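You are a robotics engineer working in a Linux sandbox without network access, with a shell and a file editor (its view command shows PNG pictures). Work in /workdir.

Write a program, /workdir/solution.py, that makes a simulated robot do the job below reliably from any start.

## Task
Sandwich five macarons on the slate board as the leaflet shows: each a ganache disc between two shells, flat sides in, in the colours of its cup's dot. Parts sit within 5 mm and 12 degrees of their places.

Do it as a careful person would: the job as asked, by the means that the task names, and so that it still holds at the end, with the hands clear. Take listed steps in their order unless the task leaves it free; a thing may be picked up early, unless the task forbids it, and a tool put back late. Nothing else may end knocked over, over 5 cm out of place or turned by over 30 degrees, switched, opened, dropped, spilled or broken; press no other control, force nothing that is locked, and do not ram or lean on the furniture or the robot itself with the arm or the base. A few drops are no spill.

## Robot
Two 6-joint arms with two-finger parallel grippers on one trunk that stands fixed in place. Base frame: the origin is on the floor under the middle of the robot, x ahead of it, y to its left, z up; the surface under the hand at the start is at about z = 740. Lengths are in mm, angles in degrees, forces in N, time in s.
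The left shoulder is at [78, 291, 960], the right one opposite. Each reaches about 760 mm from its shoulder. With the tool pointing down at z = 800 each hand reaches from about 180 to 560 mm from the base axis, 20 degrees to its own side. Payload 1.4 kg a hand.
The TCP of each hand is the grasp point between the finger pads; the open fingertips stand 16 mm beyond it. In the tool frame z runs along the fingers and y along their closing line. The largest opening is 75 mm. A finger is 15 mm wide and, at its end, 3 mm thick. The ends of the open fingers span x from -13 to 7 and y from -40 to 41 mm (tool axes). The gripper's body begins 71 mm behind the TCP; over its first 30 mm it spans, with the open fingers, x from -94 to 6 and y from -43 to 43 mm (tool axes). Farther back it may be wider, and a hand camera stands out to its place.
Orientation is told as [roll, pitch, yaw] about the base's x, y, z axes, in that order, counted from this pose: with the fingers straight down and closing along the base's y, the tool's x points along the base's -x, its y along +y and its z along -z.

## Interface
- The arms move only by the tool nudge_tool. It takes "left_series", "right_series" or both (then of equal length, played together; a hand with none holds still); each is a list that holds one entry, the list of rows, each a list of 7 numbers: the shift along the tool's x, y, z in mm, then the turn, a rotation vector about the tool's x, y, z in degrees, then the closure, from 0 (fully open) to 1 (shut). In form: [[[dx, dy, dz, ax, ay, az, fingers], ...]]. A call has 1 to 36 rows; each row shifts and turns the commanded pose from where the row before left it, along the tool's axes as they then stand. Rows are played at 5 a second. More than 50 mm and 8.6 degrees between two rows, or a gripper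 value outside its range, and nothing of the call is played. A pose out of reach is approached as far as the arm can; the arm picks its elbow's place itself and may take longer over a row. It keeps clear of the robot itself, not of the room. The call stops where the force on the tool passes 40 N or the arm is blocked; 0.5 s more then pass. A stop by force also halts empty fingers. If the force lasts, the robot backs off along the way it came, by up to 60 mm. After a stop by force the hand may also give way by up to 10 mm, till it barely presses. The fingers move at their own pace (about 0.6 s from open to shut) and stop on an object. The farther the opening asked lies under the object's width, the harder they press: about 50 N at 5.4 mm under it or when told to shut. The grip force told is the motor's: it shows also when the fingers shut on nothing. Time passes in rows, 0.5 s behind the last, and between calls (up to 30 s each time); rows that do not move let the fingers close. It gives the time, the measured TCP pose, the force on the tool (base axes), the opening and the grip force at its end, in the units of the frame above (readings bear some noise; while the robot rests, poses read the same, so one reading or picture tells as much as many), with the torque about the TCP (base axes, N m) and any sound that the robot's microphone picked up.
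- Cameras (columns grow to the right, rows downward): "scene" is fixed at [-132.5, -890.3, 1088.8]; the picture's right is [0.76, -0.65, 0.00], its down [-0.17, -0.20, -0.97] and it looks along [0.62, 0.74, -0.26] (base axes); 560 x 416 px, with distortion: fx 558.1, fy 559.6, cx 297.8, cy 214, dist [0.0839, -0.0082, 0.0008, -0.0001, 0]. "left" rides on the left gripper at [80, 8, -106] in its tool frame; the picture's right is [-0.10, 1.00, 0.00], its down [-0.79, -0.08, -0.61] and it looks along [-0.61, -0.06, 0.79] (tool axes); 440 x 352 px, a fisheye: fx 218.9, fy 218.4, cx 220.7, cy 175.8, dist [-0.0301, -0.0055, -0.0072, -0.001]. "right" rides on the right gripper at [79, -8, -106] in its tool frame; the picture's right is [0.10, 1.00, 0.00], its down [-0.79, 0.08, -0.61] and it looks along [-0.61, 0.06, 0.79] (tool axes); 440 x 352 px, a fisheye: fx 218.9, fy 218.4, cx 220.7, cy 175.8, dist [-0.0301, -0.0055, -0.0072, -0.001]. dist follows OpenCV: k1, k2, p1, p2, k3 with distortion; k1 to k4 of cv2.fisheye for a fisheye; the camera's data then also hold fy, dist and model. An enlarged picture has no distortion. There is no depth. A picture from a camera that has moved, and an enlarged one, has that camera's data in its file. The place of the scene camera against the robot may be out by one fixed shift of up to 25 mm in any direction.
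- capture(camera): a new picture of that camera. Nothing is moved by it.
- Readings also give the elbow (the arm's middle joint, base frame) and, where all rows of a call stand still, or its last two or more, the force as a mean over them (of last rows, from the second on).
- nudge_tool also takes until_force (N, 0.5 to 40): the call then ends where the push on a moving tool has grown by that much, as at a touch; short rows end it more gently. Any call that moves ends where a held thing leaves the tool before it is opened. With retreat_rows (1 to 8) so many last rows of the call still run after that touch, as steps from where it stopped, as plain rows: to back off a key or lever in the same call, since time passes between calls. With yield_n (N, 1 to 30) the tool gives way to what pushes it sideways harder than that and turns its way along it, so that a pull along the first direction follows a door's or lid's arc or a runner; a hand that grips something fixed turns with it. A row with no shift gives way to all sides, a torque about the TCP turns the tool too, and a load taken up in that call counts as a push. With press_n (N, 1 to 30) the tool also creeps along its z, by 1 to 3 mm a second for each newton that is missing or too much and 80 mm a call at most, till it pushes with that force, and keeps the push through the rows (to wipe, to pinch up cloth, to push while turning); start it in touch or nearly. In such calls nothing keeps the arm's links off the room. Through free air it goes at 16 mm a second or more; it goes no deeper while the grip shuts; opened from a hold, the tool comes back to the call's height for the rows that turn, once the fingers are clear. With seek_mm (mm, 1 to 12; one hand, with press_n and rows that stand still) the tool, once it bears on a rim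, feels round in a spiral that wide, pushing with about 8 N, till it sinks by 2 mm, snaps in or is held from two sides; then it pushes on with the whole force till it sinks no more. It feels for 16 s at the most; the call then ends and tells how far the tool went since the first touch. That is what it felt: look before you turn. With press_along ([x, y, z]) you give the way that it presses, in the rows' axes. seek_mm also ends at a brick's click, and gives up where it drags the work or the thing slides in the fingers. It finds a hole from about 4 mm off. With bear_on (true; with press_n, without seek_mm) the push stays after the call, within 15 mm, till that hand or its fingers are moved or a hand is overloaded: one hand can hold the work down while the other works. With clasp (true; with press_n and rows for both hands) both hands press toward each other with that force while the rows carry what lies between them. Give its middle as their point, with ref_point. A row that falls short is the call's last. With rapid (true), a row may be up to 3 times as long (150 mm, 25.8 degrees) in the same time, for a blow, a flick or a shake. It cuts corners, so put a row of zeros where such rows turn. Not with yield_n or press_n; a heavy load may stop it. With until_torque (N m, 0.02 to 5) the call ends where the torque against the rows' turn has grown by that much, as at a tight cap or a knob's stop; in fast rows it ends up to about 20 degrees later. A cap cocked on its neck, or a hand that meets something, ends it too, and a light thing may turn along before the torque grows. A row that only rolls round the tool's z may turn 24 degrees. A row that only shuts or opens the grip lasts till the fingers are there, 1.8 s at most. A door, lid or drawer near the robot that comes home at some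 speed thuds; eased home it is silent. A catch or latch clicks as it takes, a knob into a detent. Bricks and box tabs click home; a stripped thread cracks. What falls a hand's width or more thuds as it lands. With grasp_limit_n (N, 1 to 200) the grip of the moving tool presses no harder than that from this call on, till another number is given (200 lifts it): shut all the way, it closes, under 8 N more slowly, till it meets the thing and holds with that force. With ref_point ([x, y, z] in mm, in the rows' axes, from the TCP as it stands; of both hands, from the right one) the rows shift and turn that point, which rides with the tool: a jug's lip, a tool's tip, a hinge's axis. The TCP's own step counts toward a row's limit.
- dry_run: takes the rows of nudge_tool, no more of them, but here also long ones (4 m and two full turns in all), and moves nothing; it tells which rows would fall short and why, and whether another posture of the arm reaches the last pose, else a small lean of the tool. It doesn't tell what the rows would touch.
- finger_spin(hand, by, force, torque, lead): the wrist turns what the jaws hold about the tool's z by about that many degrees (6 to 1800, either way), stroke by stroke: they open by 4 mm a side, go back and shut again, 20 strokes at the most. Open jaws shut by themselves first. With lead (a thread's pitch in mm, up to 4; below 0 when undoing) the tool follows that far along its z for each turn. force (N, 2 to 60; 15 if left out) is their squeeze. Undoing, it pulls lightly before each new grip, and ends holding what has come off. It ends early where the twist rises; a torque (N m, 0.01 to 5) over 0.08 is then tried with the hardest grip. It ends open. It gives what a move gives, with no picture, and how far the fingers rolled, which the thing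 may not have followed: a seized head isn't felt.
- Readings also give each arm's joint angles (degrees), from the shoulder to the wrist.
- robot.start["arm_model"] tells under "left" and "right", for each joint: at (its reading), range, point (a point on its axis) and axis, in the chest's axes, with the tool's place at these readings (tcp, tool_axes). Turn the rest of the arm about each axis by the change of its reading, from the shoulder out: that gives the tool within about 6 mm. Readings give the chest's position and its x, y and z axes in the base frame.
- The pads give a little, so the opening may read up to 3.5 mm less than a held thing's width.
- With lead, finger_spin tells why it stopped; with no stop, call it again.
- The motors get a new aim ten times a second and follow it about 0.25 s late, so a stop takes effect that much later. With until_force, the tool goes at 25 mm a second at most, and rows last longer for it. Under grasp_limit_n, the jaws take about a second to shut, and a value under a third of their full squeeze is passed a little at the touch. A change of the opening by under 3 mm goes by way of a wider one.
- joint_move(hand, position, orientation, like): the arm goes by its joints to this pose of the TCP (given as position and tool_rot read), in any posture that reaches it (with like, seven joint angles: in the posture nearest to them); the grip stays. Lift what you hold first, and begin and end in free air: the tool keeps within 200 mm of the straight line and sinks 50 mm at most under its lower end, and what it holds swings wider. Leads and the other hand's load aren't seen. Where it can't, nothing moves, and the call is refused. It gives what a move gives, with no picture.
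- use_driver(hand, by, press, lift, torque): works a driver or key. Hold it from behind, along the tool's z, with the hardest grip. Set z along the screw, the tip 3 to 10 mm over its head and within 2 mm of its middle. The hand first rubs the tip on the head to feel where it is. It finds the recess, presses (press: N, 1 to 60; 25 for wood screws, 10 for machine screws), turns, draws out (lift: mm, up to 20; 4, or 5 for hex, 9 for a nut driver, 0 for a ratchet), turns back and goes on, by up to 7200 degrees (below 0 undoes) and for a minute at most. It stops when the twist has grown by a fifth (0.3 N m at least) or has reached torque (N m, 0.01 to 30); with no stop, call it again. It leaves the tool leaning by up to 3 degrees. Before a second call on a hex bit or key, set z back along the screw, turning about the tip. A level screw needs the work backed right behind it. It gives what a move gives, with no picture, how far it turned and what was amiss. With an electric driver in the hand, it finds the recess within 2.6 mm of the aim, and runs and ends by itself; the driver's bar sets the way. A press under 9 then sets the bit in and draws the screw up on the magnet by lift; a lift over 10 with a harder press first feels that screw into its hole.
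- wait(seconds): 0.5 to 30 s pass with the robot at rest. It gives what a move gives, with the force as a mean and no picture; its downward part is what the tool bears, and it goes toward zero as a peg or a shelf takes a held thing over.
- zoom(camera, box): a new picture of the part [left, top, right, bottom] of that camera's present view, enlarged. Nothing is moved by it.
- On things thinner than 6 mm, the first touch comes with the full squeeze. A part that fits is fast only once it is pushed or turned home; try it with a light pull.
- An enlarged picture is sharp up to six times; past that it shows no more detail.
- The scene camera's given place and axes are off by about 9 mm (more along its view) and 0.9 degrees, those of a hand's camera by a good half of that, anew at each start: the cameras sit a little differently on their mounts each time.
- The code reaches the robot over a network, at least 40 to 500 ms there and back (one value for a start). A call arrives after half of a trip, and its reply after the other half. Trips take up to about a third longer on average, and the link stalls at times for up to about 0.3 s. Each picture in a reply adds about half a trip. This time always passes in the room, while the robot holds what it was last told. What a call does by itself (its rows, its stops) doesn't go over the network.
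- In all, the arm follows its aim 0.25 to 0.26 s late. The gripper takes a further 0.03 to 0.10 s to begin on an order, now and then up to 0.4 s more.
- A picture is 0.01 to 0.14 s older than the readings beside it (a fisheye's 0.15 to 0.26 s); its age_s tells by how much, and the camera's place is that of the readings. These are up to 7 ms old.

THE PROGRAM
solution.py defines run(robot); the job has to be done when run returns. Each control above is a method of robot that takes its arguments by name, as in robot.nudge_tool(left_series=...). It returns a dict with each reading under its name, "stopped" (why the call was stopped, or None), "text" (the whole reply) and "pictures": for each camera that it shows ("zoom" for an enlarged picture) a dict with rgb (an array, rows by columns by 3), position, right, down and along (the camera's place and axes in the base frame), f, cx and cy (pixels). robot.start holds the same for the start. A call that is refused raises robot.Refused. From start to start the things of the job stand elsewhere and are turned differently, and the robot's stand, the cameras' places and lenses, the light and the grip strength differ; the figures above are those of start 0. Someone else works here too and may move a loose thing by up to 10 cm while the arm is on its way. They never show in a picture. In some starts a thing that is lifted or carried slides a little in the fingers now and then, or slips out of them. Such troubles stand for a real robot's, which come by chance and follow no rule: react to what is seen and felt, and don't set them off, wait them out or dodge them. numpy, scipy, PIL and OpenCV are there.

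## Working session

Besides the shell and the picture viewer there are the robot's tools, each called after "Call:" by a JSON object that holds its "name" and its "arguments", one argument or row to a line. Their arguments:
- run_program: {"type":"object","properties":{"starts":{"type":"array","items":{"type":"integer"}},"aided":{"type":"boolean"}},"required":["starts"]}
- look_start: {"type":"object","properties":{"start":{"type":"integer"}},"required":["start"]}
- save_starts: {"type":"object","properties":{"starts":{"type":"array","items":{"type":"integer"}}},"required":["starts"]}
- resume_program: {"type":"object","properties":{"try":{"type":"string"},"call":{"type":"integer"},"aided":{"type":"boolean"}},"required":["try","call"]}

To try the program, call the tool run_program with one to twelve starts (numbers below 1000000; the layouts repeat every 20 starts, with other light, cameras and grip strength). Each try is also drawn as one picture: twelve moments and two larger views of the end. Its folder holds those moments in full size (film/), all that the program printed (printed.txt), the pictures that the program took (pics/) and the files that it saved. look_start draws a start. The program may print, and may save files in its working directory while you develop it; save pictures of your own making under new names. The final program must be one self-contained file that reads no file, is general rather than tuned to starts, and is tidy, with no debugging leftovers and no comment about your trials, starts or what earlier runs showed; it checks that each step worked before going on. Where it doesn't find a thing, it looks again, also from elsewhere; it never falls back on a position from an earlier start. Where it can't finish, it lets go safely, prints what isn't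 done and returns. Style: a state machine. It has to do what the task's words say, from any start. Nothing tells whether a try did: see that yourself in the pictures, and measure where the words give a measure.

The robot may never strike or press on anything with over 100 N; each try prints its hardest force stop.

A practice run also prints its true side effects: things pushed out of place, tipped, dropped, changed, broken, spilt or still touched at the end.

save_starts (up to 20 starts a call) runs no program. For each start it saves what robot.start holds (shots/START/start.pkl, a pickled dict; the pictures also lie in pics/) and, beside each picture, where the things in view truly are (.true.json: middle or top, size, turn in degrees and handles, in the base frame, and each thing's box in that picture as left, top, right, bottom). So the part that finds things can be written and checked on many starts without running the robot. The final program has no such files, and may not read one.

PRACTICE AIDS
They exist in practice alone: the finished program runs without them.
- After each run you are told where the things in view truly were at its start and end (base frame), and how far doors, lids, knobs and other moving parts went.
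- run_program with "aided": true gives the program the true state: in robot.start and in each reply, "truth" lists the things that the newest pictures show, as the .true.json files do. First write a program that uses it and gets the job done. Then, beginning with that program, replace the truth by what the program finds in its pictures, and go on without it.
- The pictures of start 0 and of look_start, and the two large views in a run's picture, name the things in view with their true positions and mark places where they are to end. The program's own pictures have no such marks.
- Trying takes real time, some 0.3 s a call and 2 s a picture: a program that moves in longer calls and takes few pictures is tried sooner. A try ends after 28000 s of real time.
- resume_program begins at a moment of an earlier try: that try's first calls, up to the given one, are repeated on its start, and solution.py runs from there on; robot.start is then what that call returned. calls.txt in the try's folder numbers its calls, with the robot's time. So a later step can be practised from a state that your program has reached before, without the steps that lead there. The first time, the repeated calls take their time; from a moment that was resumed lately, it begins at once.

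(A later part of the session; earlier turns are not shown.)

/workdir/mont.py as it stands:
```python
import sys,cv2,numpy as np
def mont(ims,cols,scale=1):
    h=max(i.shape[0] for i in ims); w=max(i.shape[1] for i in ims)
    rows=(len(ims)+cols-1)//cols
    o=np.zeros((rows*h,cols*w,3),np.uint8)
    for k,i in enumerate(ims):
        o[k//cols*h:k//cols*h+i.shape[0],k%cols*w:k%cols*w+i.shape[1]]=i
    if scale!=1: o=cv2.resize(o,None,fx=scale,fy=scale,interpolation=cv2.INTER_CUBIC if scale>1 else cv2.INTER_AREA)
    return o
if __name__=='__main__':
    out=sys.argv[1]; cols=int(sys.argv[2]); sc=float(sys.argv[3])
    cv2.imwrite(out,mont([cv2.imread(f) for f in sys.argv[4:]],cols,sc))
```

```bash
cd /workdir && cat src/c_vision.py src/d_calib.py
```

```text
# ------------------------------------------------------------------ pictures

class View:
    """A hand camera's picture, the arm's angles, and the camera's true pose as far as it is known."""

    def __init__(self, picture, q, opening):
        self.rgb = picture['rgb'].astype(np.float32)
        self.focal = np.array([picture['f'], picture.get('fy', picture['f'])])
        self.middle = np.array([picture['cx'], picture['cy']]) - 0.5
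        self.fisheye = picture['dist'] if picture.get('model') == 'fisheye' else None
        self.q, self.opening = q, opening
        self.drift = np.zeros(6)
        self.pos = self.rot = None
        self.gripper = self.cover = None
        self.sightings = []

    def _stretch(self, angle):
        k, a2 = self.fisheye, np.minimum(angle ** 2, 1.7)
        return 1 + a2 * (k[0] + a2 * (k[1] + a2 * (k[2] + a2 * k[3])))

    def pixels(self, points):
        local = (np.asarray(points, float) - self.pos) @ self.rot
        if self.fisheye is None:
            flat = local[..., :2] / np.maximum(local[..., 2:], 0.05 * np.linalg.norm(local, axis=-1, keepdims=True))
            return flat * self.focal + self.middle
        radius = np.maximum(np.linalg.norm(local[..., :2], axis=-1, keepdims=True), 1e-9)
        angle = np.arctan2(radius, local[..., 2:])
        return local[..., :2] / radius * angle * self._stretch(angle) * self.focal + self.middle

    def rays(self, pixels):
        flat = (np.asarray(pixels, float) - self.middle) / self.focal
        radius = np.maximum(np.linalg.norm(flat, axis=-1, keepdims=True), 1e-9)
        angle = np.arctan(radius)
        if self.fisheye is not None:
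            for _ in range(8):
                angle = radius / self._stretch(angle)
        return np.concatenate([flat / radius * np.sin(angle), np.cos(angle)], -1) @ self.rot.T

    def on_plane(self, pixels, z):
        rays = self.rays(pixels)
        return self.pos + rays * (z - self.pos[2]) / np.minimum(rays[..., 2:], -0.02)

    def colours(self, pixels):
        grid = np.asarray(pixels, np.float32).reshape(-1, pixels.shape[-2], 2)
        return cv2.remap(self.rgb, grid, None, cv2.INTER_LINEAR).reshape(pixels.shape[:-1] + (3,))

    def pixels_per_mm(self, point):
        return self.focal[0] / norm(point - self.pos)

    def _fill(self, points, level, margin):
        hull = cv2.convexHull(np.round(self.pixels(points)).astype(np.int32))
        cv2.fillConvexPoly(self.cover, hull, level)
        cv2.polylines(self.cover, [hull], True, level, max(1, int(2 * margin * self.pixels_per_mm(points.mean(0)))))

    def level(self, centre):
        """Of two things that overlap in the picture, the one with the higher level hides the other."""
        return float(centre[2] - 0.01 * gap(centre, self.pos))

    def block_out(self, things=()):
        """Note what the gripper and these (kind, centre) things hide."""
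        self.cover = np.zeros(self.rgb.shape[:2], np.float32)
        for kind, centre in sorted(things, key=lambda thing: self.level(thing[1])):
            self._fill(SHAPES[kind] + centre, self.level(centre), 1.0)
        for corners in self.gripper:
            self._fill(corners, 1e4, 1.0)
        if self.fisheye is not None:
            rows, columns = np.indices(self.cover.shape)
            self.cover[np.hypot(columns - self.middle[0], rows - self.middle[1]) > 0.97 * self.focal[0]] = 1e4

    def shows(self, pixels, level=1e3):
        """Which pixels lie in the picture with nothing of a higher level in front."""
        size = np.array(self.cover.shape[::-1])
        index = np.clip(np.round(pixels), 0, size - 1).astype(int)
        inside = ((pixels > 1) & (pixels < size - 2)).all(-1)
        return inside & (self.cover[index[..., 1], index[..., 0]] < level + 0.2)

    def ring(self, centre, radius, count=24):
        """Pixels of a level circle."""
        angles = np.linspace(0, 2 * np.pi, count, endpoint=False)
        return self.pixels(centre + radius * np.c_[np.cos(angles), np.sin(angles), np.zeros(count)])

    def colour_around(self, centre, radius, level=1e3):
        """Median colour on a level circle, or None where too little of it shows."""
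        pixels = self.ring(centre, radius)
        seen = self.shows(pixels, level)
        return np.median(self.colours(pixels)[seen], 0) if seen.mean() > 0.3 else None


def chroma(rgb):
    return (rgb + 4) / np.sum(rgb + 4, axis=-1, keepdims=True)


def unlikeness(rgb, name):
    """How far a colour lies from a named one, whatever the exposure; under 1 is a fair match."""
    gains = np.geomspace(0.5, 1.9, 30)
    shades = np.minimum(np.outer(gains, COLOURS[name]), 255)
    return float(np.min(np.linalg.norm(chroma(shades) - chroma(rgb), axis=1) / 0.05
                        + np.abs(np.log(shades.sum(1) / (rgb.sum() + 1))) / 0.3 + np.log(gains) ** 2 / 0.6))


def name_each(colours, names):
    """Give every list of colour readings its own name, so that they fit best together."""
    names = list(names)
    _, picks = linear_sum_assignment([[np.mean([unlikeness(rgb, name) for rgb in readings]) for name in names]
                                      for readings in colours])
    return [names[i] for i in picks]


def akin(rgb, other):
    """Whether two colours may be the same one under another exposure."""
    a, b = chroma(rgb) - 1 / 3, chroma(other) - 1 / 3
    return norm(a - b) < 0.03 + 0.65 * max(norm(a), norm(b))


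@dataclass
class Blob:
    """A round patch: a disc of any kind, a cup's dot or a cup's rim."""
    sort: str
    centre: np.ndarray
    width: float
    colour: np.ndarray
    flaw: float


def find_blobs(view, slack=0.15):
    """The round patches in a picture whose sizes are right within this share."""
    smooth = cv2.GaussianBlur(view.rgb, (0, 0), 0.7)
    hue, saturation, value = cv2.split(cv2.cvtColor(smooth / 255, cv2.COLOR_RGB2HSV))
    masks = [((hue - low) % 360 < high - low) & (saturation > least) & (value > 0.1)
             for (low, high), leasts in HUE_BANDS for least in leasts]
    masks += [(smooth.min(2) > level) & (saturation < 0.3) for level in WHITE_LEVELS]
    blobs = [_as_blob(view, contour, slack) for mask in masks
             for contour in cv2.findContours(mask.astype(np.uint8), cv2.RETR_LIST, cv2.CHAIN_APPROX_NONE)[0]]
    kept = []
    for blob in sorted(filter(None, blobs), key=lambda b: b.flaw):
        if all(gap(blob.centre, other.centre) > 0.5 * other.width for other in kept):
            kept.append(blob)
    return kept


def _as_blob(view, contour, slack):
    area = -cv2.contourArea(contour, True)      # holes run the other way round
    if area < 40 or area < 0.88 * cv2.contourArea(cv2.convexHull(contour)):
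        return None
    pixels, z = contour[:, 0].astype(float), USUAL_Z['disc']
    points = view.on_plane(pixels, z)
    centre = points.mean(0)
    slope = gap(centre, view.pos) / (view.pos[2] - z)
    if slope > 3 or view.shows(pixels, view.level(centre + 4 * UP)).mean() < 0.85:
        return None
    along = heading(bearing(centre - view.pos))
    frame = np.array([along, np.cross(UP, along)])
    local = (points - centre) @ frame.T
    length, width = np.ptp(local, axis=0) + 0.7 / view.pixels_per_mm(centre)
    fill = cv2.contourArea(local.astype(np.float32)) / (np.pi / 4 * np.prod(np.ptp(local, axis=0)) + 1e-6)
    if not (15 < width < 70 and 0.88 < fill < 1.12 and 1 - slack < length / width < 1 + slack + 0.22 * slope):
        return None
    centre = centre + (local.max(0) + local.min(0)) / 2 @ frame
    core, colour, ground = (view.colour_around(centre, share * width) for share in (0.08, 0.4, 0.62))
    sort = None if core is None or colour is None or ground is None else _sort_of(core, colour, ground, width)
    if sort is None or abs(np.log(width / DIAMETER[sort])) > slack + 0.04:
        return None
    centre = view.on_plane(view.pixels(centre), USUAL_Z[sort])
    return Blob(sort, centre, width, colour, abs(fill - 1) + abs(np.log(width / DIAMETER[sort])))


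def _sort_of(core, colour, ground, width):
    white = colour.min() > 0.8 * colour.max()
    stands_out = ground.sum() < 0.88 * colour.sum()
    if white and core.sum() < 0.55 * colour.sum() and width > 33:
        return 'rim'
    if norm(np.log((core + 20) / (colour + 20))) < 0.3 and width > 29:
        return 'disc' if stands_out or colour.min() < 0.9 * colour.max() else None
    return 'dot' if stands_out else None


@dataclass
class Sighting:
    """A thing's middle as measured in one picture: in the camera's frame, with its weights."""
    local: np.ndarray
    weights: np.ndarray
    share: float = 1.0          # of the whole outline, the part that fitted
    agreement: float = 1.0      # of the visible outline, the part that fitted
    colour: np.ndarray = None
    mark: object = None         # what was seen,
    spot: np.ndarray = None     # and which point of it (x and y in its own frame, z as it is)

    def centre(self, view):
        return view.pos + view.rot @ self.local

    def centre_at(self, view, z):
        """The middle, if it lies at height z, and by how many spreads its size disagrees with that."""
        centre = self.centre(view)
        rise = np.linalg.solve(self.weights.T @ self.weights, view.rot[2])
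        spread = rise @ view.rot[2] + 0.8 ** 2
        return centre + view.rot @ rise * (z - centre[2]) / spread, (centre[2] - z) / np.sqrt(spread)


def rough_sighting(view, blob, mark):
    """A blob as a sighting of a mark; its size tells its distance."""
    ray = blob.centre - view.pos
    sight, distance = ray / norm(ray), norm(view.on_plane(view.pixels(blob.centre), USUAL_Z['disc']) - view.pos)
    along = np.outer(sight, sight)
    weights = (np.eye(3) - along) / (1 + 1 / view.pixels_per_mm(blob.centre)) + along / (0.05 * distance)
    return Sighting(sight * distance * DIAMETER[blob.sort] / blob.width @ view.rot, weights @ view.rot,
                    mark=mark, spot=USUAL_Z[blob.sort] * UP)


def outline(view, kind, centre, count=56):
    """Points spaced along a shape's outline: their offsets from its middle, pixels and outward normals."""
    shape = FACES[kind]
    pixels = view.pixels(shape + centre)
    hull = cv2.convexHull(pixels.astype(np.float32), returnPoints=False)[:, 0]
    hull = np.r_[hull, hull[0]]
    run = np.r_[0, np.cumsum(np.linalg.norm(np.diff(pixels[hull], axis=0), axis=1))]
    stops = np.linspace(0, run[-1], count, endpoint=False)
    offsets = np.array([np.interp(stops, run, column) for column in shape[hull].T]).T
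    pixels = view.pixels(offsets + centre)
    tangents = np.roll(pixels, -1, 0) - np.roll(pixels, 1, 0)
    normals = tangents[:, ::-1] * [1, -1] / (np.linalg.norm(tangents, axis=1, keepdims=True) + 1e-9)
    return offsets, pixels, normals * np.sign(np.sum(normals * (pixels - pixels.mean(0))))


def find_edges(view, pixels, normals, reach, colour, kind):
    """Where along each normal the thing ends (in pixels), and whether that is clear.

    A coloured part ends where its hue ends, so that shade and shadow don't count.
    Without a colour, the steepest fall into the dark is taken."""
    steps = np.arange(-reach - 2, reach + 2.01, 0.5)
    strip = view.colours(pixels[:, None] + normals[:, None] * steps[:, None])
    change = np.pad(strip[:, 2:] - strip[:, :-2], ((0, 0), (1, 1), (0, 0)))
    index, rows = np.arange(len(steps)), np.arange(len(pixels))
    if colour is None:
        strength = -change.sum(2) / np.sqrt(3)
        end = np.argmax(strength / (strip.sum(2) + 10) ** 2, 1) - 1.5
    else:
        strength = np.linalg.norm(change, axis=2)
        end = np.argmin(np.cumsum(_foreignness(strip, colour, kind) - 0.5, 1), 1) + 0.5
    peak = np.argmax(strength * (np.abs(index - end[:, None]) <= 3), 1)
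    top = strength[rows, peak]
    weights = np.maximum(strength - 0.5 * top[:, None], 0) * (np.abs(index - peak[:, None]) <= 3)
    clear = (top > 6) & (peak > 2) & (peak < len(steps) - 3)
    return (weights * steps).sum(1) / np.maximum(weights.sum(1), 1e-6), clear


def _foreignness(strip, colour, kind):
    """0 where a colour may be the part's own, lit or shaded; 1 where it is not."""
    own, tints = chroma(colour) - 0.333, chroma(strip) - 0.333
    ratio = strip.sum(2) / colour.sum()
    if kind == 'ganache' and norm(own) < 0.055 and colour.min() > 100:
        return np.clip(np.maximum(np.linalg.norm(tints - own, axis=2) / 0.07, (0.95 - ratio) / 0.4), 0, 1)
    darkest = 0.68 if kind == 'lower' else 0.0
    along = tints @ own / norm(own)
    across = np.linalg.norm(tints - along[..., None] * own / norm(own), axis=2)
    paler = (1 - along / norm(own)) / 0.75
    other_hue = across / (0.035 + 0.45 * np.maximum(along, 0))
    return np.clip(np.max([paler, other_hue, (ratio - 1.15) / 0.5, 0.5 + (darkest - ratio) / 0.4], 0), 0, 1)


def fit_outline(view, kind, guess, reach=4.0):
    """Fit a shape's outline to the picture's edges, from a guess at most reach mm off."""
    centre, level = np.array(guess, float), view.level(guess)
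    scale = view.pixels_per_mm(centre)
    if (centre - view.pos) @ view.rot[:, 2] < 40 or scale * DIAMETER[kind] < 11:
        return None
    colour = None
    if kind in LAYERS:
        colour = view.colour_around(centre + UP * HALF_HEIGHT[kind] * 0.8, 11, level)
        if colour is None:
            return None
    for span in (reach, reach / 2, 1.2):
        span = max(2.5, span * scale)
        offsets, pixels, normals = outline(view, kind, centre)
        seen = np.all([view.shows(pixels + normals * step, level) for step in (-2, 0, 2)], 0)
        shifts, clear = find_edges(view, pixels, normals, span, colour, kind)
        use = seen & clear
        if use.sum() < 12:
            return None
        jac = np.array([((view.pixels(offsets + centre + axis) - pixels) * normals).sum(1) for axis in np.eye(3)]).T
        jac, shifts, step = jac[use], shifts[use], np.zeros(3)
        tolerance = 0.35 + (0.3 if kind in LAYERS else 0.1) * scale
        for width in tolerance * np.array([8, 4, 3, 2, 1.5, 1, 1, 1]):
            weights = 1 / (1 + ((shifts - jac @ step) / width) ** 2) ** 2
            normal = jac.T @ (jac * weights[:, None])
            step = np.linalg.solve(normal + np.eye(3) * (width / 8) ** 2, jac.T @ (weights * shifts))
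        centre = centre + step
    fitted = np.sum(np.abs(shifts - jac @ step) < 2 * tolerance)
    distance = norm(centre - view.pos)
    sight = (centre - view.pos) / distance
    size_error = (0.12 + 0.25 / scale) / (DIAMETER[kind] / 2)
    spread = (np.linalg.inv(normal / (1.5 * tolerance) ** 2 + np.eye(3) / 50 ** 2)
              + np.eye(3) * (0.1 + 0.2 / scale) ** 2 + np.outer(sight, sight) * (size_error * distance) ** 2)
    weights = np.linalg.cholesky(np.linalg.inv(spread)).T @ view.rot
    return Sighting((centre - view.pos) @ view.rot, weights, fitted / len(pixels), fitted / seen.sum(), colour)


def flatness(view, centre):
    """Above 0 if a shell lies flat side up (its top ends in a dark brink), below 0 if dome up.

    0 where the view is too steep or too coarse to tell."""
    towards = view.pos - centre
    outward = np.array([heading(bearing(towards) + a) for a in np.linspace(-50, 50, 15)])
    pixels = view.pixels(centre + 4.3 * UP + np.array([8, 12, 21, 22, 23, 24, 25])[:, None, None] * outward)
    seen = view.shows(pixels, view.level(centre)).all(0)
    slant = gap(view.pos, centre) / norm(towards)
    if seen.sum() < 6 or slant < 0.53 or slant * view.pixels_per_mm(centre) < 0.55:
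        return 0.0
    light = np.median(view.colours(pixels).sum(2)[:, seen], 1)
    return float(np.clip((0.7 - light[2:].min() / light[:2].mean()) / 0.15, -1, 1))


def find_fingertips(views, mount_pos, mount_rot):
    """The fingertips' middle in the camera's frame, from close-ups of the open fingers on a light ground."""
    step = 0.2
    xs, ys = np.arange(-22, 32, step), np.arange(-62, 62, step)
    plane = np.stack(np.broadcast_arrays(xs[:, None], ys, FINGERTIP[2]), -1)
    local = (plane - mount_pos) @ mount_rot
    light = np.max([view.colours(view.pixels(view.pos + local @ view.rot.T)).mean(2) for view in views], 0)
    finger, ground = np.percentile(light[:20], 8), np.median(light)
    if ground < 1.8 * finger:
        return None
    dark = cv2.morphologyEx((light < (finger + ground) / 2).astype(np.uint8), cv2.MORPH_OPEN, np.ones((5, 5)))
    labels = cv2.connectedComponents(dark)[1]
    corners = []
    for side in (-1, 1):
        rooted = labels[0][(labels[0] > 0) & (side * ys > 15)]
        if not len(rooted):
            return None
        mask = labels == np.bincount(rooted).argmax()
        apex = np.nonzero(mask.any(1))[0].max()
        rows = mask[max(apex - int(7 / step), 0):max(apex - int(2 / step), 1)]
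        if rows.sum(1).max() * step > 14:
            return None
        corners.append([xs[apex], side * (np.median([np.min(side * ys[row]) for row in rows]) - step / 2)])
    (x_a, y_a), (x_b, y_b) = corners
    scale = views[0].opening / (y_b - y_a)
    if abs(x_a - x_b) > 2.5 or not 0.85 < scale < 1.15:
        return None
    return scale * (np.array([[(x_a + x_b) / 2, (y_a + y_b) / 2, FINGERTIP[2]]]) - mount_pos) @ mount_rot


# --------------------------------------------------------------- calibration

@dataclass(eq=False)
class Mark:
    """A thing's place for as long as it lies still; it ties the pictures of that time together."""
    centre: np.ndarray
    yaw: float = 0.0
    anchor: np.ndarray = None       # its place as the leading hand sees it


class Calibration:
    """What one arm's readings truly mean, learnt from the pictures of its camera.

    The flaws are: joint offsets, the sag of three joints under load, shift and lean of the
    arm's base, turn and shift of the camera's mount.  Each picture also has a small drift."""

    USUAL = np.r_[np.zeros(6), 0.06, 0.08, 0.5, np.zeros(11)]
    SPREAD = np.r_[[3.5] * 6, 0.05, 0.06, 0.3, [8] * 3, [1.2] * 2, [0.6] * 3, [5] * 3]
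    DRIFT = np.r_[[0.15] * 3, [0.5] * 3]
    RECENT = 10

    def __init__(self, chain, mount_pos, mount_rot, leads):
        self.chain, self.mount_pos, self.mount_rot, self.leads = chain, mount_pos, mount_rot, leads
        self.flaws, self.drift = self.USUAL.copy(), np.zeros(6)
        self.survey, self.recent = [], []
        self.fingertips = None

    def _loads(self, q):
        """Gravity's torque on shoulder, elbow and wrist, in N m."""
        tcp, rot, points, axes = self.chain.forward(q)
        shoulder, elbow, wrist, knuckle = np.moveaxis(points, -2, 0)[1:5]
        masses = [(1.5, (shoulder + elbow) / 2), (1.0, (elbow + wrist) / 2), (0.4, knuckle),
                  (0.9, tcp + rot @ [-44, 0, -110])]
        return np.stack([sum(np.sum(np.cross(place - points[..., j, :], -0.00981 * mass * UP) * axes[..., j, :], -1)
                             for mass, place in masses[j - 1:]) for j in (1, 2, 3)], -1)

    def _tool(self, q, flaws, drift):
        sag = (flaws[..., 6:9] * self._loads(q)) @ np.eye(6)[1:4]
        tcp, rot = self.chain.forward(q + flaws[..., :6] + sag)[:2]
        lean = turn(flaws[..., 12:14] @ np.eye(3)[:2])
        tcp = self.chain.shoulder + apply(lean, tcp - self.chain.shoulder) + flaws[..., 9:12]
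        return tcp + drift[..., 3:], turn(drift[..., :3]) @ lean @ rot

    def _mount(self, flaws):
        return self.mount_pos + flaws[..., 17:20], self.mount_rot @ turn(flaws[..., 14:17])

    def fingertip_pose(self, q):
        """Where the fingertips truly are at these readings, and the true tool axes."""
        tcp, rot = self._tool(q, self.flaws, self.drift)
        return tcp + rot @ FINGERTIP, rot

    def readings_for(self, tip, rot, rounds=3):
        """The TCP and tool axes that are read when the fingertips truly have this pose."""
        read_pos, read_rot = tip - rot @ FINGERTIP, rot
        for _ in range(rounds):
            q = self.chain.inverse(read_pos, read_rot)[0]
            reached_pos, reached_rot = self.chain.forward(q)[:2]
            true_tip, true_rot = self.fingertip_pose(q)
            read_rot = rot @ flip(true_rot) @ reached_rot
            read_pos = reached_pos + (tip - rot @ FINGERTIP) - (true_tip - true_rot @ FINGERTIP)
        return read_pos, read_rot

    def place(self, view):
        """Give a view its true pose and the shape of the gripper in it."""
        tcp, rot = self._tool(view.q, self.flaws, view.drift)
        mount_pos, mount_rot = self._mount(self.flaws)
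        view.pos, view.rot = tcp + rot @ mount_pos, rot @ mount_rot
        fingers = [(corners + [0, view.opening / 2, 0]) * [1, side, 1] for corners in FINGER_ENDS for side in (1, -1)]
        view.gripper = [tcp + corners @ rot.T for corners in fingers + [GRIPPER_BODY]]

    def learn(self, view):
        """Add a picture taken at work; from now on its drift counts."""
        if view.sightings:
            self.recent = self.recent[1 - self.RECENT:] + [view]
            self.solve((6, 3, 3))
        self.drift = view.drift

    def solve(self, tolerances=(30, 15, 8, 5, 3, 3)):
        """Fit flaws, drifts and marks to all sightings; those many spreads off count little."""
        views = self.survey + self.recent
        owners = np.array([i for i, view in enumerate(views) for _ in view.sightings], int)
        sightings = [sighting for view in views for sighting in view.sightings]
        if not sightings:
            return
        marks = list(dict.fromkeys(sighting.mark for sighting in sightings))
        targets = np.array([marks.index(sighting.mark) for sighting in sightings])
        anchored = [i for i, mark in enumerate(marks) if mark.anchor is not None and not self.leads]
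        anchors = np.reshape([marks[i].anchor for i in anchored], (-1, 3))
        spots, measured, weights = (np.array([getattr(sighting, name) for sighting in sightings])
                                    for name in ('spot', 'local', 'weights'))
        q = np.array([view.q for view in views])
        places = np.ravel([[*mark.centre[:2], mark.yaw] for mark in marks])
        usual = np.r_[self.USUAL, np.zeros(6 * len(views)), places]
        spread = np.r_[self.SPREAD, np.tile(self.DRIFT, len(views)), np.full(len(places), 200.0)]

        def unpack(values):
            flaws, drifts, poses = np.split(values, [20, 20 + 6 * len(views)], 1)
            return flaws[:, None], drifts.reshape(len(values), -1, 6), poses.reshape(len(values), -1, 3)

        def misses(values):
            flaws, drifts, poses = unpack(values)
            tcp, rot = self._tool(q, flaws, drifts)
            mount_pos, mount_rot = self._mount(flaws)
            camera_pos, camera_rot = tcp + apply(rot, mount_pos), rot @ mount_rot
            points = (poses * [1, 1, 0])[:, targets] + apply(turn(poses[..., 2:] * UP)[:, targets], spots)
            local = apply(flip(camera_rot)[:, owners], points - camera_pos[:, owners])
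            found = [apply(weights, local - measured), (poses[:, anchored] - anchors) / [2, 2, 0.7]]
            if self.fingertips is not None:
                found.append((apply(flip(mount_rot), FINGERTIP - mount_pos) - self.fingertips) / 0.2)
            return np.concatenate(found, 1)

        values = np.r_[self.flaws, np.ravel([view.drift for view in views]), places]
        flaws, drifts, poses = unpack(robust_fit(misses, values, usual, spread, tolerances)[None])
        self.flaws = flaws[0, 0]
        for view, drift in zip(views, drifts[0]):
            view.drift = drift
            self.place(view)
        for mark, pose in zip(marks, poses[0]):
            mark.centre, mark.yaw = at_height(pose, 0), pose[2]
            if self.leads:
                mark.anchor = pose


def robust_fit(misses, values, usual, spread, tolerances):
    """Gauss-Newton with a prior.  misses maps a stack of values to a stack of rows of three."""
    probes = np.vstack([np.zeros(len(values)), 1e-4 * np.diag(spread)])
    for tolerance in tolerances:
        rows = misses(values + probes)
        rows = rows / np.sqrt(1 + np.sum(rows[0] ** 2, -1, keepdims=True) / tolerance ** 2)
        jac = (rows[1:] - rows[0]).reshape(len(values), -1) / 1e-4
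        slope = jac @ rows[0].ravel() + (values - usual) / spread
        values = values - spread * np.linalg.solve(jac @ jac.T + np.eye(len(values)), slope)
    return values
```

```bash
cd /workdir && cat src/f_scene.py harness.py build.py lib.py
```

```text
# --------------------------------------------------------------------- scene

@dataclass(eq=False)
class Cup:
    """A cup, the colours that its dot asks for, and the parts in it from the bottom up."""
    offset: float
    shell: str
    ganache: str
    stack: list = field(default_factory=list)

    def colour_of(self, kind):
        return self.ganache if kind == 'ganache' else self.shell


@dataclass(eq=False)
class Part:
    kind: str
    cup: Cup
    centre: np.ndarray = None
    mark: Mark = None

    @property
    def name(self):
        return self.cup.colour_of(self.kind)

    @property
    def placed(self):
        return self in self.cup.stack

    def __str__(self):
        return f'{self.name} ' + ('ganache' if self.kind == 'ganache' else f'{self.kind} shell')

    def put_at(self, centre):
        self.centre, self.mark = centre, Mark(at_height(centre, 0))


def on_mark(mark, spot):
    return mark.centre + turn(mark.yaw * UP) @ spot


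def board_spot(sort, offset):
    """A rim's or a dot's place in the board's frame, whose x axis runs through the cups."""
    return np.array([offset, -DOT_OFFSET if sort == 'dot' else 0.0, USUAL_Z[sort]])


def overlay(pairs, tolerance, allowed=lambda shift, yaw: 0.0):
    """The level motion that takes the most first points of these pairs onto their second points.

    Gives it as a mark, with the indexes of the pairs that it fits.  allowed rates the motions."""
    if len(pairs) < 2:
        return None, []
    a, b = (np.array([complex(*pair[k][:2]) for pair in pairs]) for k in (0, 1))
    i, j = np.triu_indices(len(pairs), 1)
    usable = (np.abs(a[i] - a[j]) > 30) & (np.abs(np.abs(a[i] - a[j]) - np.abs(b[i] - b[j])) < tolerance)
    i, j = i[usable], j[usable]
    spin = np.exp(1j * np.angle((b[i] - b[j]) / (a[i] - a[j])))
    moved = (a - (a[i] + a[j])[:, None] / 2) * spin[:, None] + (b[i] + b[j])[:, None] / 2
    votes = np.maximum(1 - (np.abs(moved - b) / tolerance) ** 2, 0).sum(1)
    votes = votes + allowed(np.abs(moved - a).mean(1), np.degrees(np.angle(spin)))
    if not len(votes) or votes.max() < 1:
        return None, []
    fits = np.nonzero(np.abs(moved[votes.argmax()] - b) < tolerance)[0]
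    a, b = a[fits], b[fits]
    spin = np.exp(1j * np.angle(np.sum((b - b.mean()) * np.conj(a - a.mean()))))
    shift = b.mean() - a.mean() * spin
    return Mark(np.array([shift.real, shift.imag, 0.0]), float(np.degrees(np.angle(spin)))), fits


def gather(views, slack):
    """Sort the blobs of these views into things: a mark for each, with its (view, blob) finds."""
    things = {}
    for view in views:
        blobs = find_blobs(view, slack)
        pairs = [(blob, mark) for blob in blobs for mark, ((_, first), *_) in things.items()
                 if blob.sort == first.sort and akin(blob.colour, first.colour)
                 and gap(blob.centre, mark.centre) < 300 * slack]
        motion, _ = overlay([(blob.centre, mark.centre) for blob, mark in pairs], 60 * slack,
                            lambda shift, yaw: -shift / 40 - np.abs(yaw) / 8)
        view.sightings = []
        for blob in blobs:
            place = at_height(blob.centre if motion is None else on_mark(motion, blob.centre), 0)
            near = [mark for other, mark in pairs if other is blob and gap(place, mark.centre) < 70 * slack]
            mark = min(near, key=lambda m: gap(place, m.centre), default=Mark(place))
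            things.setdefault(mark, []).append((view, blob))
            view.sightings.append(rough_sighting(view, blob, mark))
    return things


def sharpest_first(finds):
    return sorted(finds, key=lambda find: -find[0].pixels_per_mm(find[1].centre))


def find_leaflet(views):
    """The middle of the leaflet's lower edge and the way its back faces: a light sheet's width on the dark table."""
    step = 3.0
    xs, ys = np.arange(200, 800, step), np.arange(-700, 350, step)
    plane = np.stack(np.broadcast_arrays(xs, ys[:, None], TABLE_Z), -1)
    layers = []
    for view in views:
        pixels = view.pixels(plane)
        layers.append((np.log(view.colours(pixels).mean(2) + 10).astype(np.float32),
                       np.pad(view.shows(pixels)[4:-4, 4:-4], 4).astype(np.float32)))
    width = int(2 * LEAFLET_HALF_WIDTH / step)
    best, middle = (0.45, None), np.array([len(xs), len(ys)]) / 2
    for yaw in range(-36, 37, 2):
        warp = cv2.getRotationMatrix2D(middle, yaw, 1)
        rise, seen = 0, 0.05
        for layer in layers:
            light, shown = (cv2.warpAffine(image, warp, (len(xs), len(ys))) for image in layer)
            both = cv2.erode(shown, np.ones((1, 9)), borderValue=0) > 0.99
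            change = cv2.blur(np.roll(light, -2, 1) - np.roll(light, 2, 1), (3, 1))
            rise, seen = rise + np.clip(change / 0.6, 0, 1) * both, seen + both
        edge = (rise / seen).astype(np.float32)
        ends = cv2.blur(edge, (1, 12))
        score = cv2.blur(edge, (1, width), borderType=cv2.BORDER_CONSTANT)
        score -= 0.4 * sum(np.roll(ends, way * (width // 2 + 8), 0) for way in (1, -1))
        row, column = np.unravel_index(score.argmax(), score.shape)
        if score[row, column] > best[0]:
            x, y = cv2.invertAffineTransform(warp) @ [column, row, 1] * step + [xs[0], ys[0]]
            best = score[row, column], Mark(np.array([x, y, 0.0]), float(yaw))
    dbg('leaflet', best)  #dbg
    return best[1]


def is_sound(sighting, view, guess, reach, least_share):
    """Whether an outline fit really found a thing of the right size near the guess."""
    if sighting is None or sighting.share < least_share or sighting.agreement < 0.7:
        return False
    centre, surprise = sighting.centre_at(view, guess[2])
    return gap(centre, guess) < 1.6 * reach and abs(surprise) < 5


def looks_like(rgb, name):
    """Whether no other colour of its sort fits clearly better."""
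    rivals = SHELL_COLOURS if name in SHELL_COLOURS else GANACHE_COLOURS
    return unlikeness(rgb, name) < min(3.5, 1.0 + min(unlikeness(rgb, rival) for rival in rivals))


def sight_part(view, part, guess, reach, least_share=0.45):
    """The part's sighting near a guess, if its size, colour and side up are right."""
    sighting = fit_outline(view, part.kind, guess, reach)
    if not is_sound(sighting, view, guess, reach, least_share) or not looks_like(sighting.colour, part.name):
        return None
    if FLAT_UP[part.kind] * flatness(view, sighting.centre_at(view, guess[2])[0]) < -0.6:
        return None
    return sighting


def flat_evidence(finds):
    """From -1 for a disc that these views show dome up to 1 for one flat side up."""
    votes = []
    for view, blob in finds:
        sighting = fit_outline(view, 'lower', blob.centre, 6)
        if is_sound(sighting, view, blob.centre, 6, 0.45):
            votes.append(flatness(view, sighting.centre_at(view, blob.centre[2])[0]))
    return sum(votes) / max(np.count_nonzero(votes), 1)


class Scene:
    """What is known of the leaflet, the board and the parts."""

    def __init__(self):
        self.leaflet = self.board = self.board_mark = None
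        self.cups, self.parts = [], []
        self.free_spots = []

    def place_of(self, part):
        return on_mark(self.board, [part.cup.offset, 0.0, STACK_Z[part.kind]])

    def known_parts(self):
        return [part for part in self.parts if part.centre is not None]

    def _on_table(self, things):
        """Leave out what only seems to lie there: the leaflet's print and the neighbours' things."""
        def plausible(mark):
            behind, aside, _ = (mark.centre - self.leaflet.centre) @ turn(self.leaflet.yaw * UP)
            return abs(aside) < 560 and (behind < 0 or abs(aside) > LEAFLET_HALF_WIDTH)
        return {mark: finds for mark, finds in things.items() if plausible(mark)}

    def read_board(self, things, views):
        """Find the board for the first time and read its dots."""
        pairs = [(board_spot(finds[0][1].sort, offset), mark.centre) for offset in CUP_OFFSETS
                 for mark, finds in self._on_table(things).items() if finds[0][1].sort != 'disc']
        board, fits = overlay(pairs, 8)
        if len(fits) < 6 or np.ptp([pairs[i][0][0] for i in fits]) < np.ptp(CUP_OFFSETS):
            return False
        rings, cores = [], []
        for offset in CUP_OFFSETS:
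            dot = on_mark(board, board_spot('dot', offset))
            readings = []
            for view in sorted(views, key=lambda v: -v.pixels_per_mm(dot)):
                sighting = fit_outline(view, 'dot', dot, 6)
                if len(readings) < 4 and is_sound(sighting, view, dot, 6, 0.7):
                    readings.append([view.colour_around(sighting.centre(view), radius) for radius in (9.5, 2)])
            readings = [reading for reading in readings if all(colour is not None for colour in reading)]
            if not readings:
                return False
            rings.append([ring for ring, _ in readings])
            cores.append([core for _, core in readings])
        self.cups = [Cup(*cup) for cup in zip(CUP_OFFSETS, name_each(rings, SHELL_COLOURS),
                                              name_each(cores, GANACHE_COLOURS))]
        self.parts = [Part(kind, cup) for kind in LAYERS for cup in self.cups]
        self.board, self.board_mark = board, Mark(board.centre, board.yaw)
        return True

    def find_board(self, view):
        """Look for the board anew, by its rims, its dots and what is stacked on it."""
        view.block_out()
        pairs, coloured = [], []
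        for blob in find_blobs(view, 0.2):
            for cup in self.cups:
                if blob.sort == 'disc' and cup.stack and looks_like(blob.colour, cup.stack[-1].name):
                    top = view.on_plane(view.pixels(blob.centre), cup.stack[-1].centre[2])
                    pairs.append((board_spot('rim', cup.offset), top))
                elif blob.sort == 'rim' or blob.sort == 'dot' and looks_like(blob.colour, cup.shell):
                    pairs.append((board_spot(blob.sort, cup.offset), blob.centre))
                else:
                    continue
                coloured.append(blob.sort != 'rim')
        board, fits = overlay(pairs, 7)
        if len(fits) < 3 or not any(coloured[i] for i in fits):
            return False
        self._shift_board(board)
        self.board_mark = Mark(board.centre, board.yaw)
        return True

    def _shift_board(self, board):
        for part in self.parts:
            if part.placed:
                part.centre = on_mark(board, (part.centre - self.board.centre) @ turn(self.board.yaw * UP))
        self.board = board

    def find_parts(self, things, wanted):
        """Tell which of these things the wanted parts are; gives those that were found."""
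        others = [part.centre for part in self.known_parts() if part not in wanted]
        discs = [(mark, finds) for mark, finds in self._on_table(things).items()
                 if finds[0][1].sort == 'disc' and all(gap(mark.centre, centre) > 20 for centre in others)]
        costs = np.zeros((len(wanted), len(discs)))
        for column, (mark, finds) in enumerate(discs):
            blobs, flat = [blob for _, blob in sharpest_first(finds)[:5]], flat_evidence(finds)
            for row, part in enumerate(wanted):
                costs[row, column] = (np.mean([unlikeness(blob.colour, part.name) for blob in blobs])
                                      + abs(np.median([blob.width for blob in blobs]) - DIAMETER[part.kind]) / 4
                                      - FLAT_UP[part.kind] * flat + abs(FLAT_UP[part.kind] * flat) + 1 / len(finds)
                                      + (0 if part.centre is None else gap(part.centre, mark.centre) / 100))
        found = []
        for row, column in zip(*linear_sum_assignment(np.minimum(costs, 5))):
            dbg('  find', wanted[row], discs[column][0].centre, '%.2f %.2f' % (costs[row, column], flat_evidence(discs[column][1])))  #dbg
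            if costs[row, column] < 5:
                wanted[row].put_at(at_height(discs[column][0].centre, TRAY_Z + HALF_HEIGHT[wanted[row].kind]))
                found.append(wanted[row])
        return found

    def sight(self, view, reach):
        """Measure the board and the parts on the trays in a picture, where they are expected."""
        view.block_out([(part.kind, part.centre) for part in self.known_parts()])
        found = [(sight_part(view, part, part.centre, reach), part.mark, part.centre[2] * UP)
                 for part in self.parts if part.mark is not None]
        for cup, sort in itertools.product(self.cups, ('dot', 'rim')):
            spot = board_spot(sort, cup.offset)
            sighting = fit_outline(view, sort, on_mark(self.board, spot), reach)
            if is_sound(sighting, view, on_mark(self.board, spot), reach, 0.3):
                found.append((sighting, self.board_mark, spot))
        view.sightings = [replace(sighting, mark=mark, spot=spot) for sighting, mark, spot in found if sighting]

    def adopt_marks(self):
        self.board = Mark(self.board_mark.centre, self.board_mark.yaw)
        for part in self.parts:
            if part.mark is not None:
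                part.centre = at_height(part.mark.centre, part.centre[2])

    def observe(self, hand, view):
        """Learn from a picture taken at work.  Gives the parts that it confirms, and whether it confirms the board."""
        self.sight(view, 5)
        hand.model.learn(view)
        places = [(sighting, sighting.centre_at(view, sighting.spot[2])[0]) for sighting in view.sightings]
        seen = []
        for part, (sighting, centre) in itertools.product(self.parts, places):
            if sighting.mark is part.mark:
                seen.append(part)
                if view.pixels_per_mm(centre) > 1.2:
                    part.centre = centre
                    if gap(centre, part.mark.centre) > 2.5:
                        part.put_at(centre)
        board, fits = overlay([(s.spot, centre) for s, centre in places if s.mark is self.board_mark], 2.5)
        dbg('  obs', [str(p) for p in seen], len(fits), len(places), 'drift', view.drift, 'z', np.array([s.centre(view)[2] - s.spot[2] for s, _ in places]))  #dbg
        if len(fits) < 3 or not self._colours_agree(view, board):
            return seen, False
        self._shift_board(board)
        if gap(board.centre, self.board_mark.centre) > 2.5:
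            self.board_mark = Mark(board.centre, board.yaw)
        return seen, True

    def _colours_agree(self, view, board):
        """Guards against taking one cup for its neighbour."""
        colours = [(view.colour_around(on_mark(board, board_spot('dot', cup.offset)), 9.5, SLATE_Z), cup.shell)
                   for cup in self.cups]
        votes = [looks_like(colour, name) for colour, name in colours if colour is not None]
        return 2 * sum(votes) >= len(votes)


# ---- development harness
import pickle as _pickle, time as _time, traceback as _tb
np.set_printoptions(suppress=True, linewidth=200, precision=1)
_LOG = open('log.txt', 'w'); _REC = []
def dbg(*a):
    print(*a, file=_LOG); _LOG.flush()
class Recorder:
    def __init__(s, robot):
        s.robot, s.start, s.Refused = robot, robot.start, robot.Refused
        s.f = open('rec.pkl', 'wb'); _pickle.dump(('start', {}, robot.start), s.f); s.n = 0
    def __getattr__(s, name):
        def call(**kw):
            r = getattr(s.robot, name)(**kw); s.n += 1
            _pickle.dump((name, kw, r), s.f); s.f.flush()
            if r.get('pictures'):
                dbg(' pic', s.n, name, kw.get('camera'))
                TRUTH[:] = r.get('truth') or []
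            return r
        return call
TRUTH = []
_run = run
def run(robot):
    t0 = _time.time(); c0 = _time.process_time()
    try:
        _run(Recorder(robot))
    except Exception:
        dbg(_tb.format_exc()); print(_tb.format_exc()[-600:])
    dbg('real', _time.time() - t0, 'cpu', _time.process_time() - c0, 'ended', _time.ctime())
import glob,sys
src=''.join(open(f).read() for f in sorted(glob.glob('/workdir/src/*.py')))
if len(sys.argv)>1 and sys.argv[1]=='final':
    src=''.join(l for l in src.splitlines(True) if not l.rstrip().endswith('#dbg'))
else:
    src+=''.join(open(f).read() for f in sys.argv[1:])+open('/workdir/harness.py').read()
compile(src,'solution.py','exec'); open('/workdir/solution.py','w').write(src); print(len(src.splitlines()),'lines')
import pickle,glob,sys,json,time
exec(''.join(open(f).read() for f in sorted(glob.glob('/workdir/src/*.py'))))
from mont import mont
np.set_printoptions(suppress=True,linewidth=200,precision=2)
def raw_view(pic,side,R=None,p=None,opening=75.):
    v=View(pic,None,opening); Rc=Rotation.from_matrix(np.array([pic['right'],pic['down'],pic['along']]).T).as_matrix()
    v.rot=Rc if R is None else R; v.pos=np.array(pic['position']) if p is None else p
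    s=1 if side=='left' else -1
    Rm=Rotation.from_matrix(np.array([[-0.098*s,0.995,0],[-0.787,-0.078*s,-0.612],[-0.609,-0.06*s,0.791]]).T).as_matrix()
    Rt=v.rot@Rm.T; pt=v.pos-Rt@CAMERA_MOUNT[side]; v.Rm=Rm
    v.gripper=[pt+((c+[0,opening/2,0])*[1,sg,1])@Rt.T for c in FINGER_ENDS for sg in(1,-1)]+[pt+GRIPPER_BODY@Rt.T]
    v.block_out(); return v
def dbg(*a):
    if VERBOSE: print(*a)
VERBOSE=False
TRUTH=[]
def records(run):
    f=open(f'/workdir/runs/{run}/rec.pkl','rb'); o=[]
    while True:
        try: o.append(pickle.load(f))
        except EOFError: return o
class Stub:
    class Refused(Exception): pass
    def __init__(s,start): s.start=start
def start_of(n): return pickle.load(open(f'/workdir/shots/{n}/start.pkl','rb'))
```

Call:
{"name": "run_program", "arguments": {
  "starts": [0,6,8,13],
  "aided": true
}}

```text
start 0: the program ran to its end; ended at 371 s after 245 calls; force stops 0; side effects: fl disc0 is still touched; picture: runs/009_start0/film.png
truly, at the start (base frame, mm): slate board middle [382.0, -238.0, 749.0], turned -107.0 degrees; green shell middle [515.0, 88.0, 749.0], turned 85.0 degrees; chocolate ganache disc middle [464.0, -582.0, 748.0], turned -105.0 degrees; green shell middle [522.0, 156.0, 749.0], turned -95.0 degrees; yellow shell middle [315.0, 108.0, 749.0], turned 85.0 degrees; mango ganache disc middle [401.0, -506.0, 748.0], turned -103.0 degrees; yellow shell middle [322.0, 175.0, 749.0], turned -95.0 degrees; purple shell middle [449.0, 95.0, 749.0], turned 85.0 degrees; vanilla ganache disc middle [399.0, -564.0, 748.0], turned -105.0 degrees; purple shell middle [455.0, 162.0, 749.0], turned -95.0 degrees; brown shell middle [582.0, 82.0, 749.0], turned 85.0 degrees; caramel ganache disc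 middle [546.0, -535.0, 748.0], turned -105.0 degrees; brown shell middle [589.0, 150.0, 749.0], turned -95.0 degrees; blue shell middle [382.0, 101.0, 749.0], turned 85.0 degrees; raspberry ganache disc middle [481.0, -518.0, 748.0], turned -105.0 degrees; blue shell middle [388.0, 169.0, 749.0], turned -95.0 degrees
truly, at the end (base frame, mm): slate board middle [382.0, -238.0, 749.0], turned -107.0 degrees; green shell middle [435.0, -117.0, 760.0], turned 90.0 degrees; chocolate ganache disc middle [270.0, -441.0, 968.0], turned -107.0 degrees; green shell middle [522.0, 156.0, 749.0], turned -95.0 degrees; yellow shell middle [414.0, -179.0, 759.0], turned 45.0 degrees; mango ganache disc middle [401.0, -506.0, 748.0], turned -103.0 degrees; yellow shell middle [322.0, 175.0, 749.0], turned -95.0 degrees; purple shell middle [395.0, -240.0, 759.0], turned 50.0 degrees; vanilla ganache disc middle [399.0, -564.0, 748.0], turned -105.0 degrees; purple shell middle [455.0, 162.0, 749.0], turned -95.0 degrees; brown shell middle [376.0, -304.0, 759.0], turned 72.0 degrees; caramel ganache disc middle [546.0, -535.0, 748.0], turned -105.0 degrees; brown shell middle [589.0, 150.0, 749.0], turned -95.0 degrees; blue shell middle [355.0, -368.0, 760.0], turned 21.0 degrees; raspberry ganache disc middle [481.0, -518.0, 748.0], turned -105.0 degrees; blue shell middle [388.0, 169.0, 749.0], turned -95.0 degrees

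start 6: the program ran to its end; ended at 184 s after 125 calls; force stops 0; side effects: none; picture: runs/009_start6/film.png
truly, at the start (base frame, mm): slate board middle [322.0, -170.0, 749.0], turned 106.0 degrees; green shell middle [547.0, 89.0, 749.0], turned 94.0 degrees; chocolate ganache disc middle [421.0, -598.0, 748.0], turned -91.0 degrees; green shell middle [543.0, 156.0, 749.0], turned -86.0 degrees; yellow shell middle [347.0, 75.0, 749.0], turned 94.0 degrees; mango ganache disc middle [356.0, -530.0, 748.0], turned -91.0 degrees; yellow shell middle [342.0, 143.0, 749.0], turned -86.0 degrees; purple shell middle [481.0, 84.0, 749.0], turned 94.0 degrees; vanilla ganache disc middle [354.0, -596.0, 748.0], turned -91.0 degrees; purple shell middle [476.0, 152.0, 749.0], turned -86.0 degrees; brown shell middle [614.0, 93.0, 749.0], turned 94.0 degrees; caramel ganache disc middle [486.0, -523.0, 748.0], turned 11.0 degrees; brown shell middle [610.0, 161.0, 749.0], turned -86.0 degrees; blue shell middle [414.0, 80.0, 749.0], turned 94.0 degrees; raspberry ganache disc middle [429.0, -523.0, 748.0], turned 90.0 degrees; blue shell middle [409.0, 147.0, 749.0], turned -86.0 degrees
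truly, at the end (base frame, mm): slate board middle [322.0, -170.0, 749.0], turned 106.0 degrees; green shell middle [547.0, 89.0, 749.0], turned 94.0 degrees; chocolate ganache disc middle [421.0, -598.0, 748.0], turned -91.0 degrees; green shell middle [543.0, 156.0, 749.0], turned -86.0 degrees; yellow shell middle [347.0, 75.0, 749.0], turned 94.0 degrees; mango ganache disc middle [356.0, -530.0, 748.0], turned -91.0 degrees; yellow shell middle [342.0, 143.0, 749.0], turned -86.0 degrees; purple shell middle [481.0, 84.0, 749.0], turned 94.0 degrees; vanilla ganache disc middle [354.0, -596.0, 748.0], turned -91.0 degrees; purple shell middle [476.0, 152.0, 749.0], turned -86.0 degrees; brown shell middle [614.0, 93.0, 749.0], turned 94.0 degrees; caramel ganache disc middle [486.0, -523.0, 748.0], turned 11.0 degrees; brown shell middle [610.0, 161.0, 749.0], turned -86.0 degrees; blue shell middle [274.0, -47.0, 759.0], turned 52.0 degrees; raspberry ganache disc middle [429.0, -523.0, 748.0], turned 90.0 degrees; blue shell middle [409.0, 147.0, 749.0], turned -86.0 degrees

start 8: the program ran to its end; ended at 480 s after 379 calls; force stops 0; side effects: none; picture: runs/009_start8/film.png
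truly, at the start (base frame, mm): slate board middle [312.0, -147.0, 749.0], turned -71.0 degrees; green shell middle [467.0, 145.0, 749.0], turned 83.0 degrees; chocolate ganache disc middle [297.0, -542.0, 748.0], turned -90.0 degrees; green shell middle [476.0, 212.0, 749.0], turned -97.0 degrees; yellow shell middle [268.0, 170.0, 749.0], turned 83.0 degrees; mango ganache disc middle [228.0, -490.0, 748.0], turned -94.0 degrees; yellow shell middle [276.0, 237.0, 749.0], turned -97.0 degrees; purple shell middle [401.0, 153.0, 749.0], turned 83.0 degrees; vanilla ganache disc middle [230.0, -542.0, 748.0], turned -90.0 degrees; purple shell middle [409.0, 221.0, 749.0], turned -97.0 degrees; brown shell middle [534.0, 136.0, 749.0], turned 83.0 degrees; caramel ganache disc middle [364.0, -476.0, 748.0], turned -90.0 degrees; brown shell middle [542.0, 204.0, 749.0], turned -97.0 degrees; blue shell middle [334.0, 161.0, 749.0], turned 83.0 degrees; raspberry ganache disc middle [297.0, -476.0, 748.0], turned -90.0 degrees; blue shell middle [343.0, 229.0, 749.0], turned -97.0 degrees
truly, at the end (base frame, mm): slate board middle [312.0, -147.0, 749.0], turned -71.0 degrees; green shell middle [283.0, -18.0, 759.0], turned 19.0 degrees; chocolate ganache disc middle [282.0, -18.0, 768.0], turned -5.0 degrees; green shell middle [476.0, 212.0, 749.0], turned -97.0 degrees; yellow shell middle [305.0, -80.0, 759.0], turned 59.0 degrees; mango ganache disc middle [228.0, -490.0, 748.0], turned -94.0 degrees; yellow shell middle [276.0, 237.0, 749.0], turned -97.0 degrees; purple shell middle [325.0, -144.0, 759.0], turned 47.0 degrees; vanilla ganache disc middle [230.0, -542.0, 748.0], turned -90.0 degrees; purple shell middle [409.0, 221.0, 749.0], turned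 -97.0 degrees; brown shell middle [346.0, -206.0, 759.0], turned 104.0 degrees; caramel ganache disc middle [346.0, -206.0, 768.0], turned -43.0 degrees; brown shell middle [542.0, 204.0, 749.0], turned -97.0 degrees; blue shell middle [334.0, 161.0, 749.0], turned 83.0 degrees; raspberry ganache disc middle [366.0, -269.0, 771.0], turned -50.0 degrees; blue shell middle [369.0, -269.0, 762.0], turned 159.0 degrees

start 13: the program ran to its end; ended at 375 s after 240 calls; force stops 0; side effects: none; picture: runs/009_start13/film.png
truly, at the start (base frame, mm): slate board middle [339.0, -118.0, 749.0], turned -87.0 degrees; green shell middle [418.0, 216.0, 749.0], turned 86.0 degrees; chocolate ganache disc middle [424.0, -485.0, 748.0], turned -93.0 degrees; green shell middle [422.0, 301.0, 749.0], turned 63.0 degrees; yellow shell middle [218.0, 229.0, 749.0], turned 86.0 degrees; mango ganache disc middle [361.0, -415.0, 748.0], turned -93.0 degrees; yellow shell middle [222.0, 297.0, 749.0], turned -94.0 degrees; purple shell middle [351.0, 221.0, 749.0], turned 86.0 degrees; vanilla ganache disc middle [357.0, -481.0, 748.0], turned -93.0 degrees; purple shell middle [356.0, 288.0, 749.0], turned -94.0 degrees; brown shell middle [485.0, 212.0, 749.0], turned 86.0 degrees; caramel ganache disc middle [494.0, -422.0, 748.0], turned -93.0 degrees; brown shell middle [490.0, 280.0, 749.0], turned -94.0 degrees; blue shell middle [285.0, 225.0, 749.0], turned 86.0 degrees; raspberry ganache disc middle [428.0, -419.0, 748.0], turned -93.0 degrees; blue shell middle [289.0, 293.0, 749.0], turned -94.0 degrees
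truly, at the end (base frame, mm): slate board middle [339.0, -118.0, 749.0], turned -87.0 degrees; green shell middle [345.0, 14.0, 759.0], turned 55.0 degrees; chocolate ganache disc middle [343.0, 14.0, 768.0], turned -17.0 degrees; green shell middle [422.0, 301.0, 749.0], turned 63.0 degrees; yellow shell middle [218.0, 229.0, 749.0], turned 86.0 degrees; mango ganache disc middle [361.0, -415.0, 748.0], turned -93.0 degrees; yellow shell middle [222.0, 297.0, 749.0], turned -94.0 degrees; purple shell middle [351.0, 221.0, 749.0], turned 86.0 degrees; vanilla ganache disc middle [357.0, -481.0, 748.0], turned -93.0 degrees; purple shell middle [354.0, -121.0, 763.0], turned -146.0 degrees; brown shell middle [356.0, -186.0, 760.0], turned 10.0 degrees; caramel ganache disc middle [494.0, -422.0, 748.0], turned -93.0 degrees; brown shell middle [490.0, 280.0, 749.0], turned -94.0 degrees; blue shell middle [358.0, -249.0, 759.0], turned 28.0 degrees; raspberry ganache disc middle [428.0, -419.0, 748.0], turned -93.0 degrees; blue shell middle [289.0, 293.0, 749.0], turned -94.0 degrees
Not done: the yellow macaron; the yellow lower shell could not be brought to its place.
```

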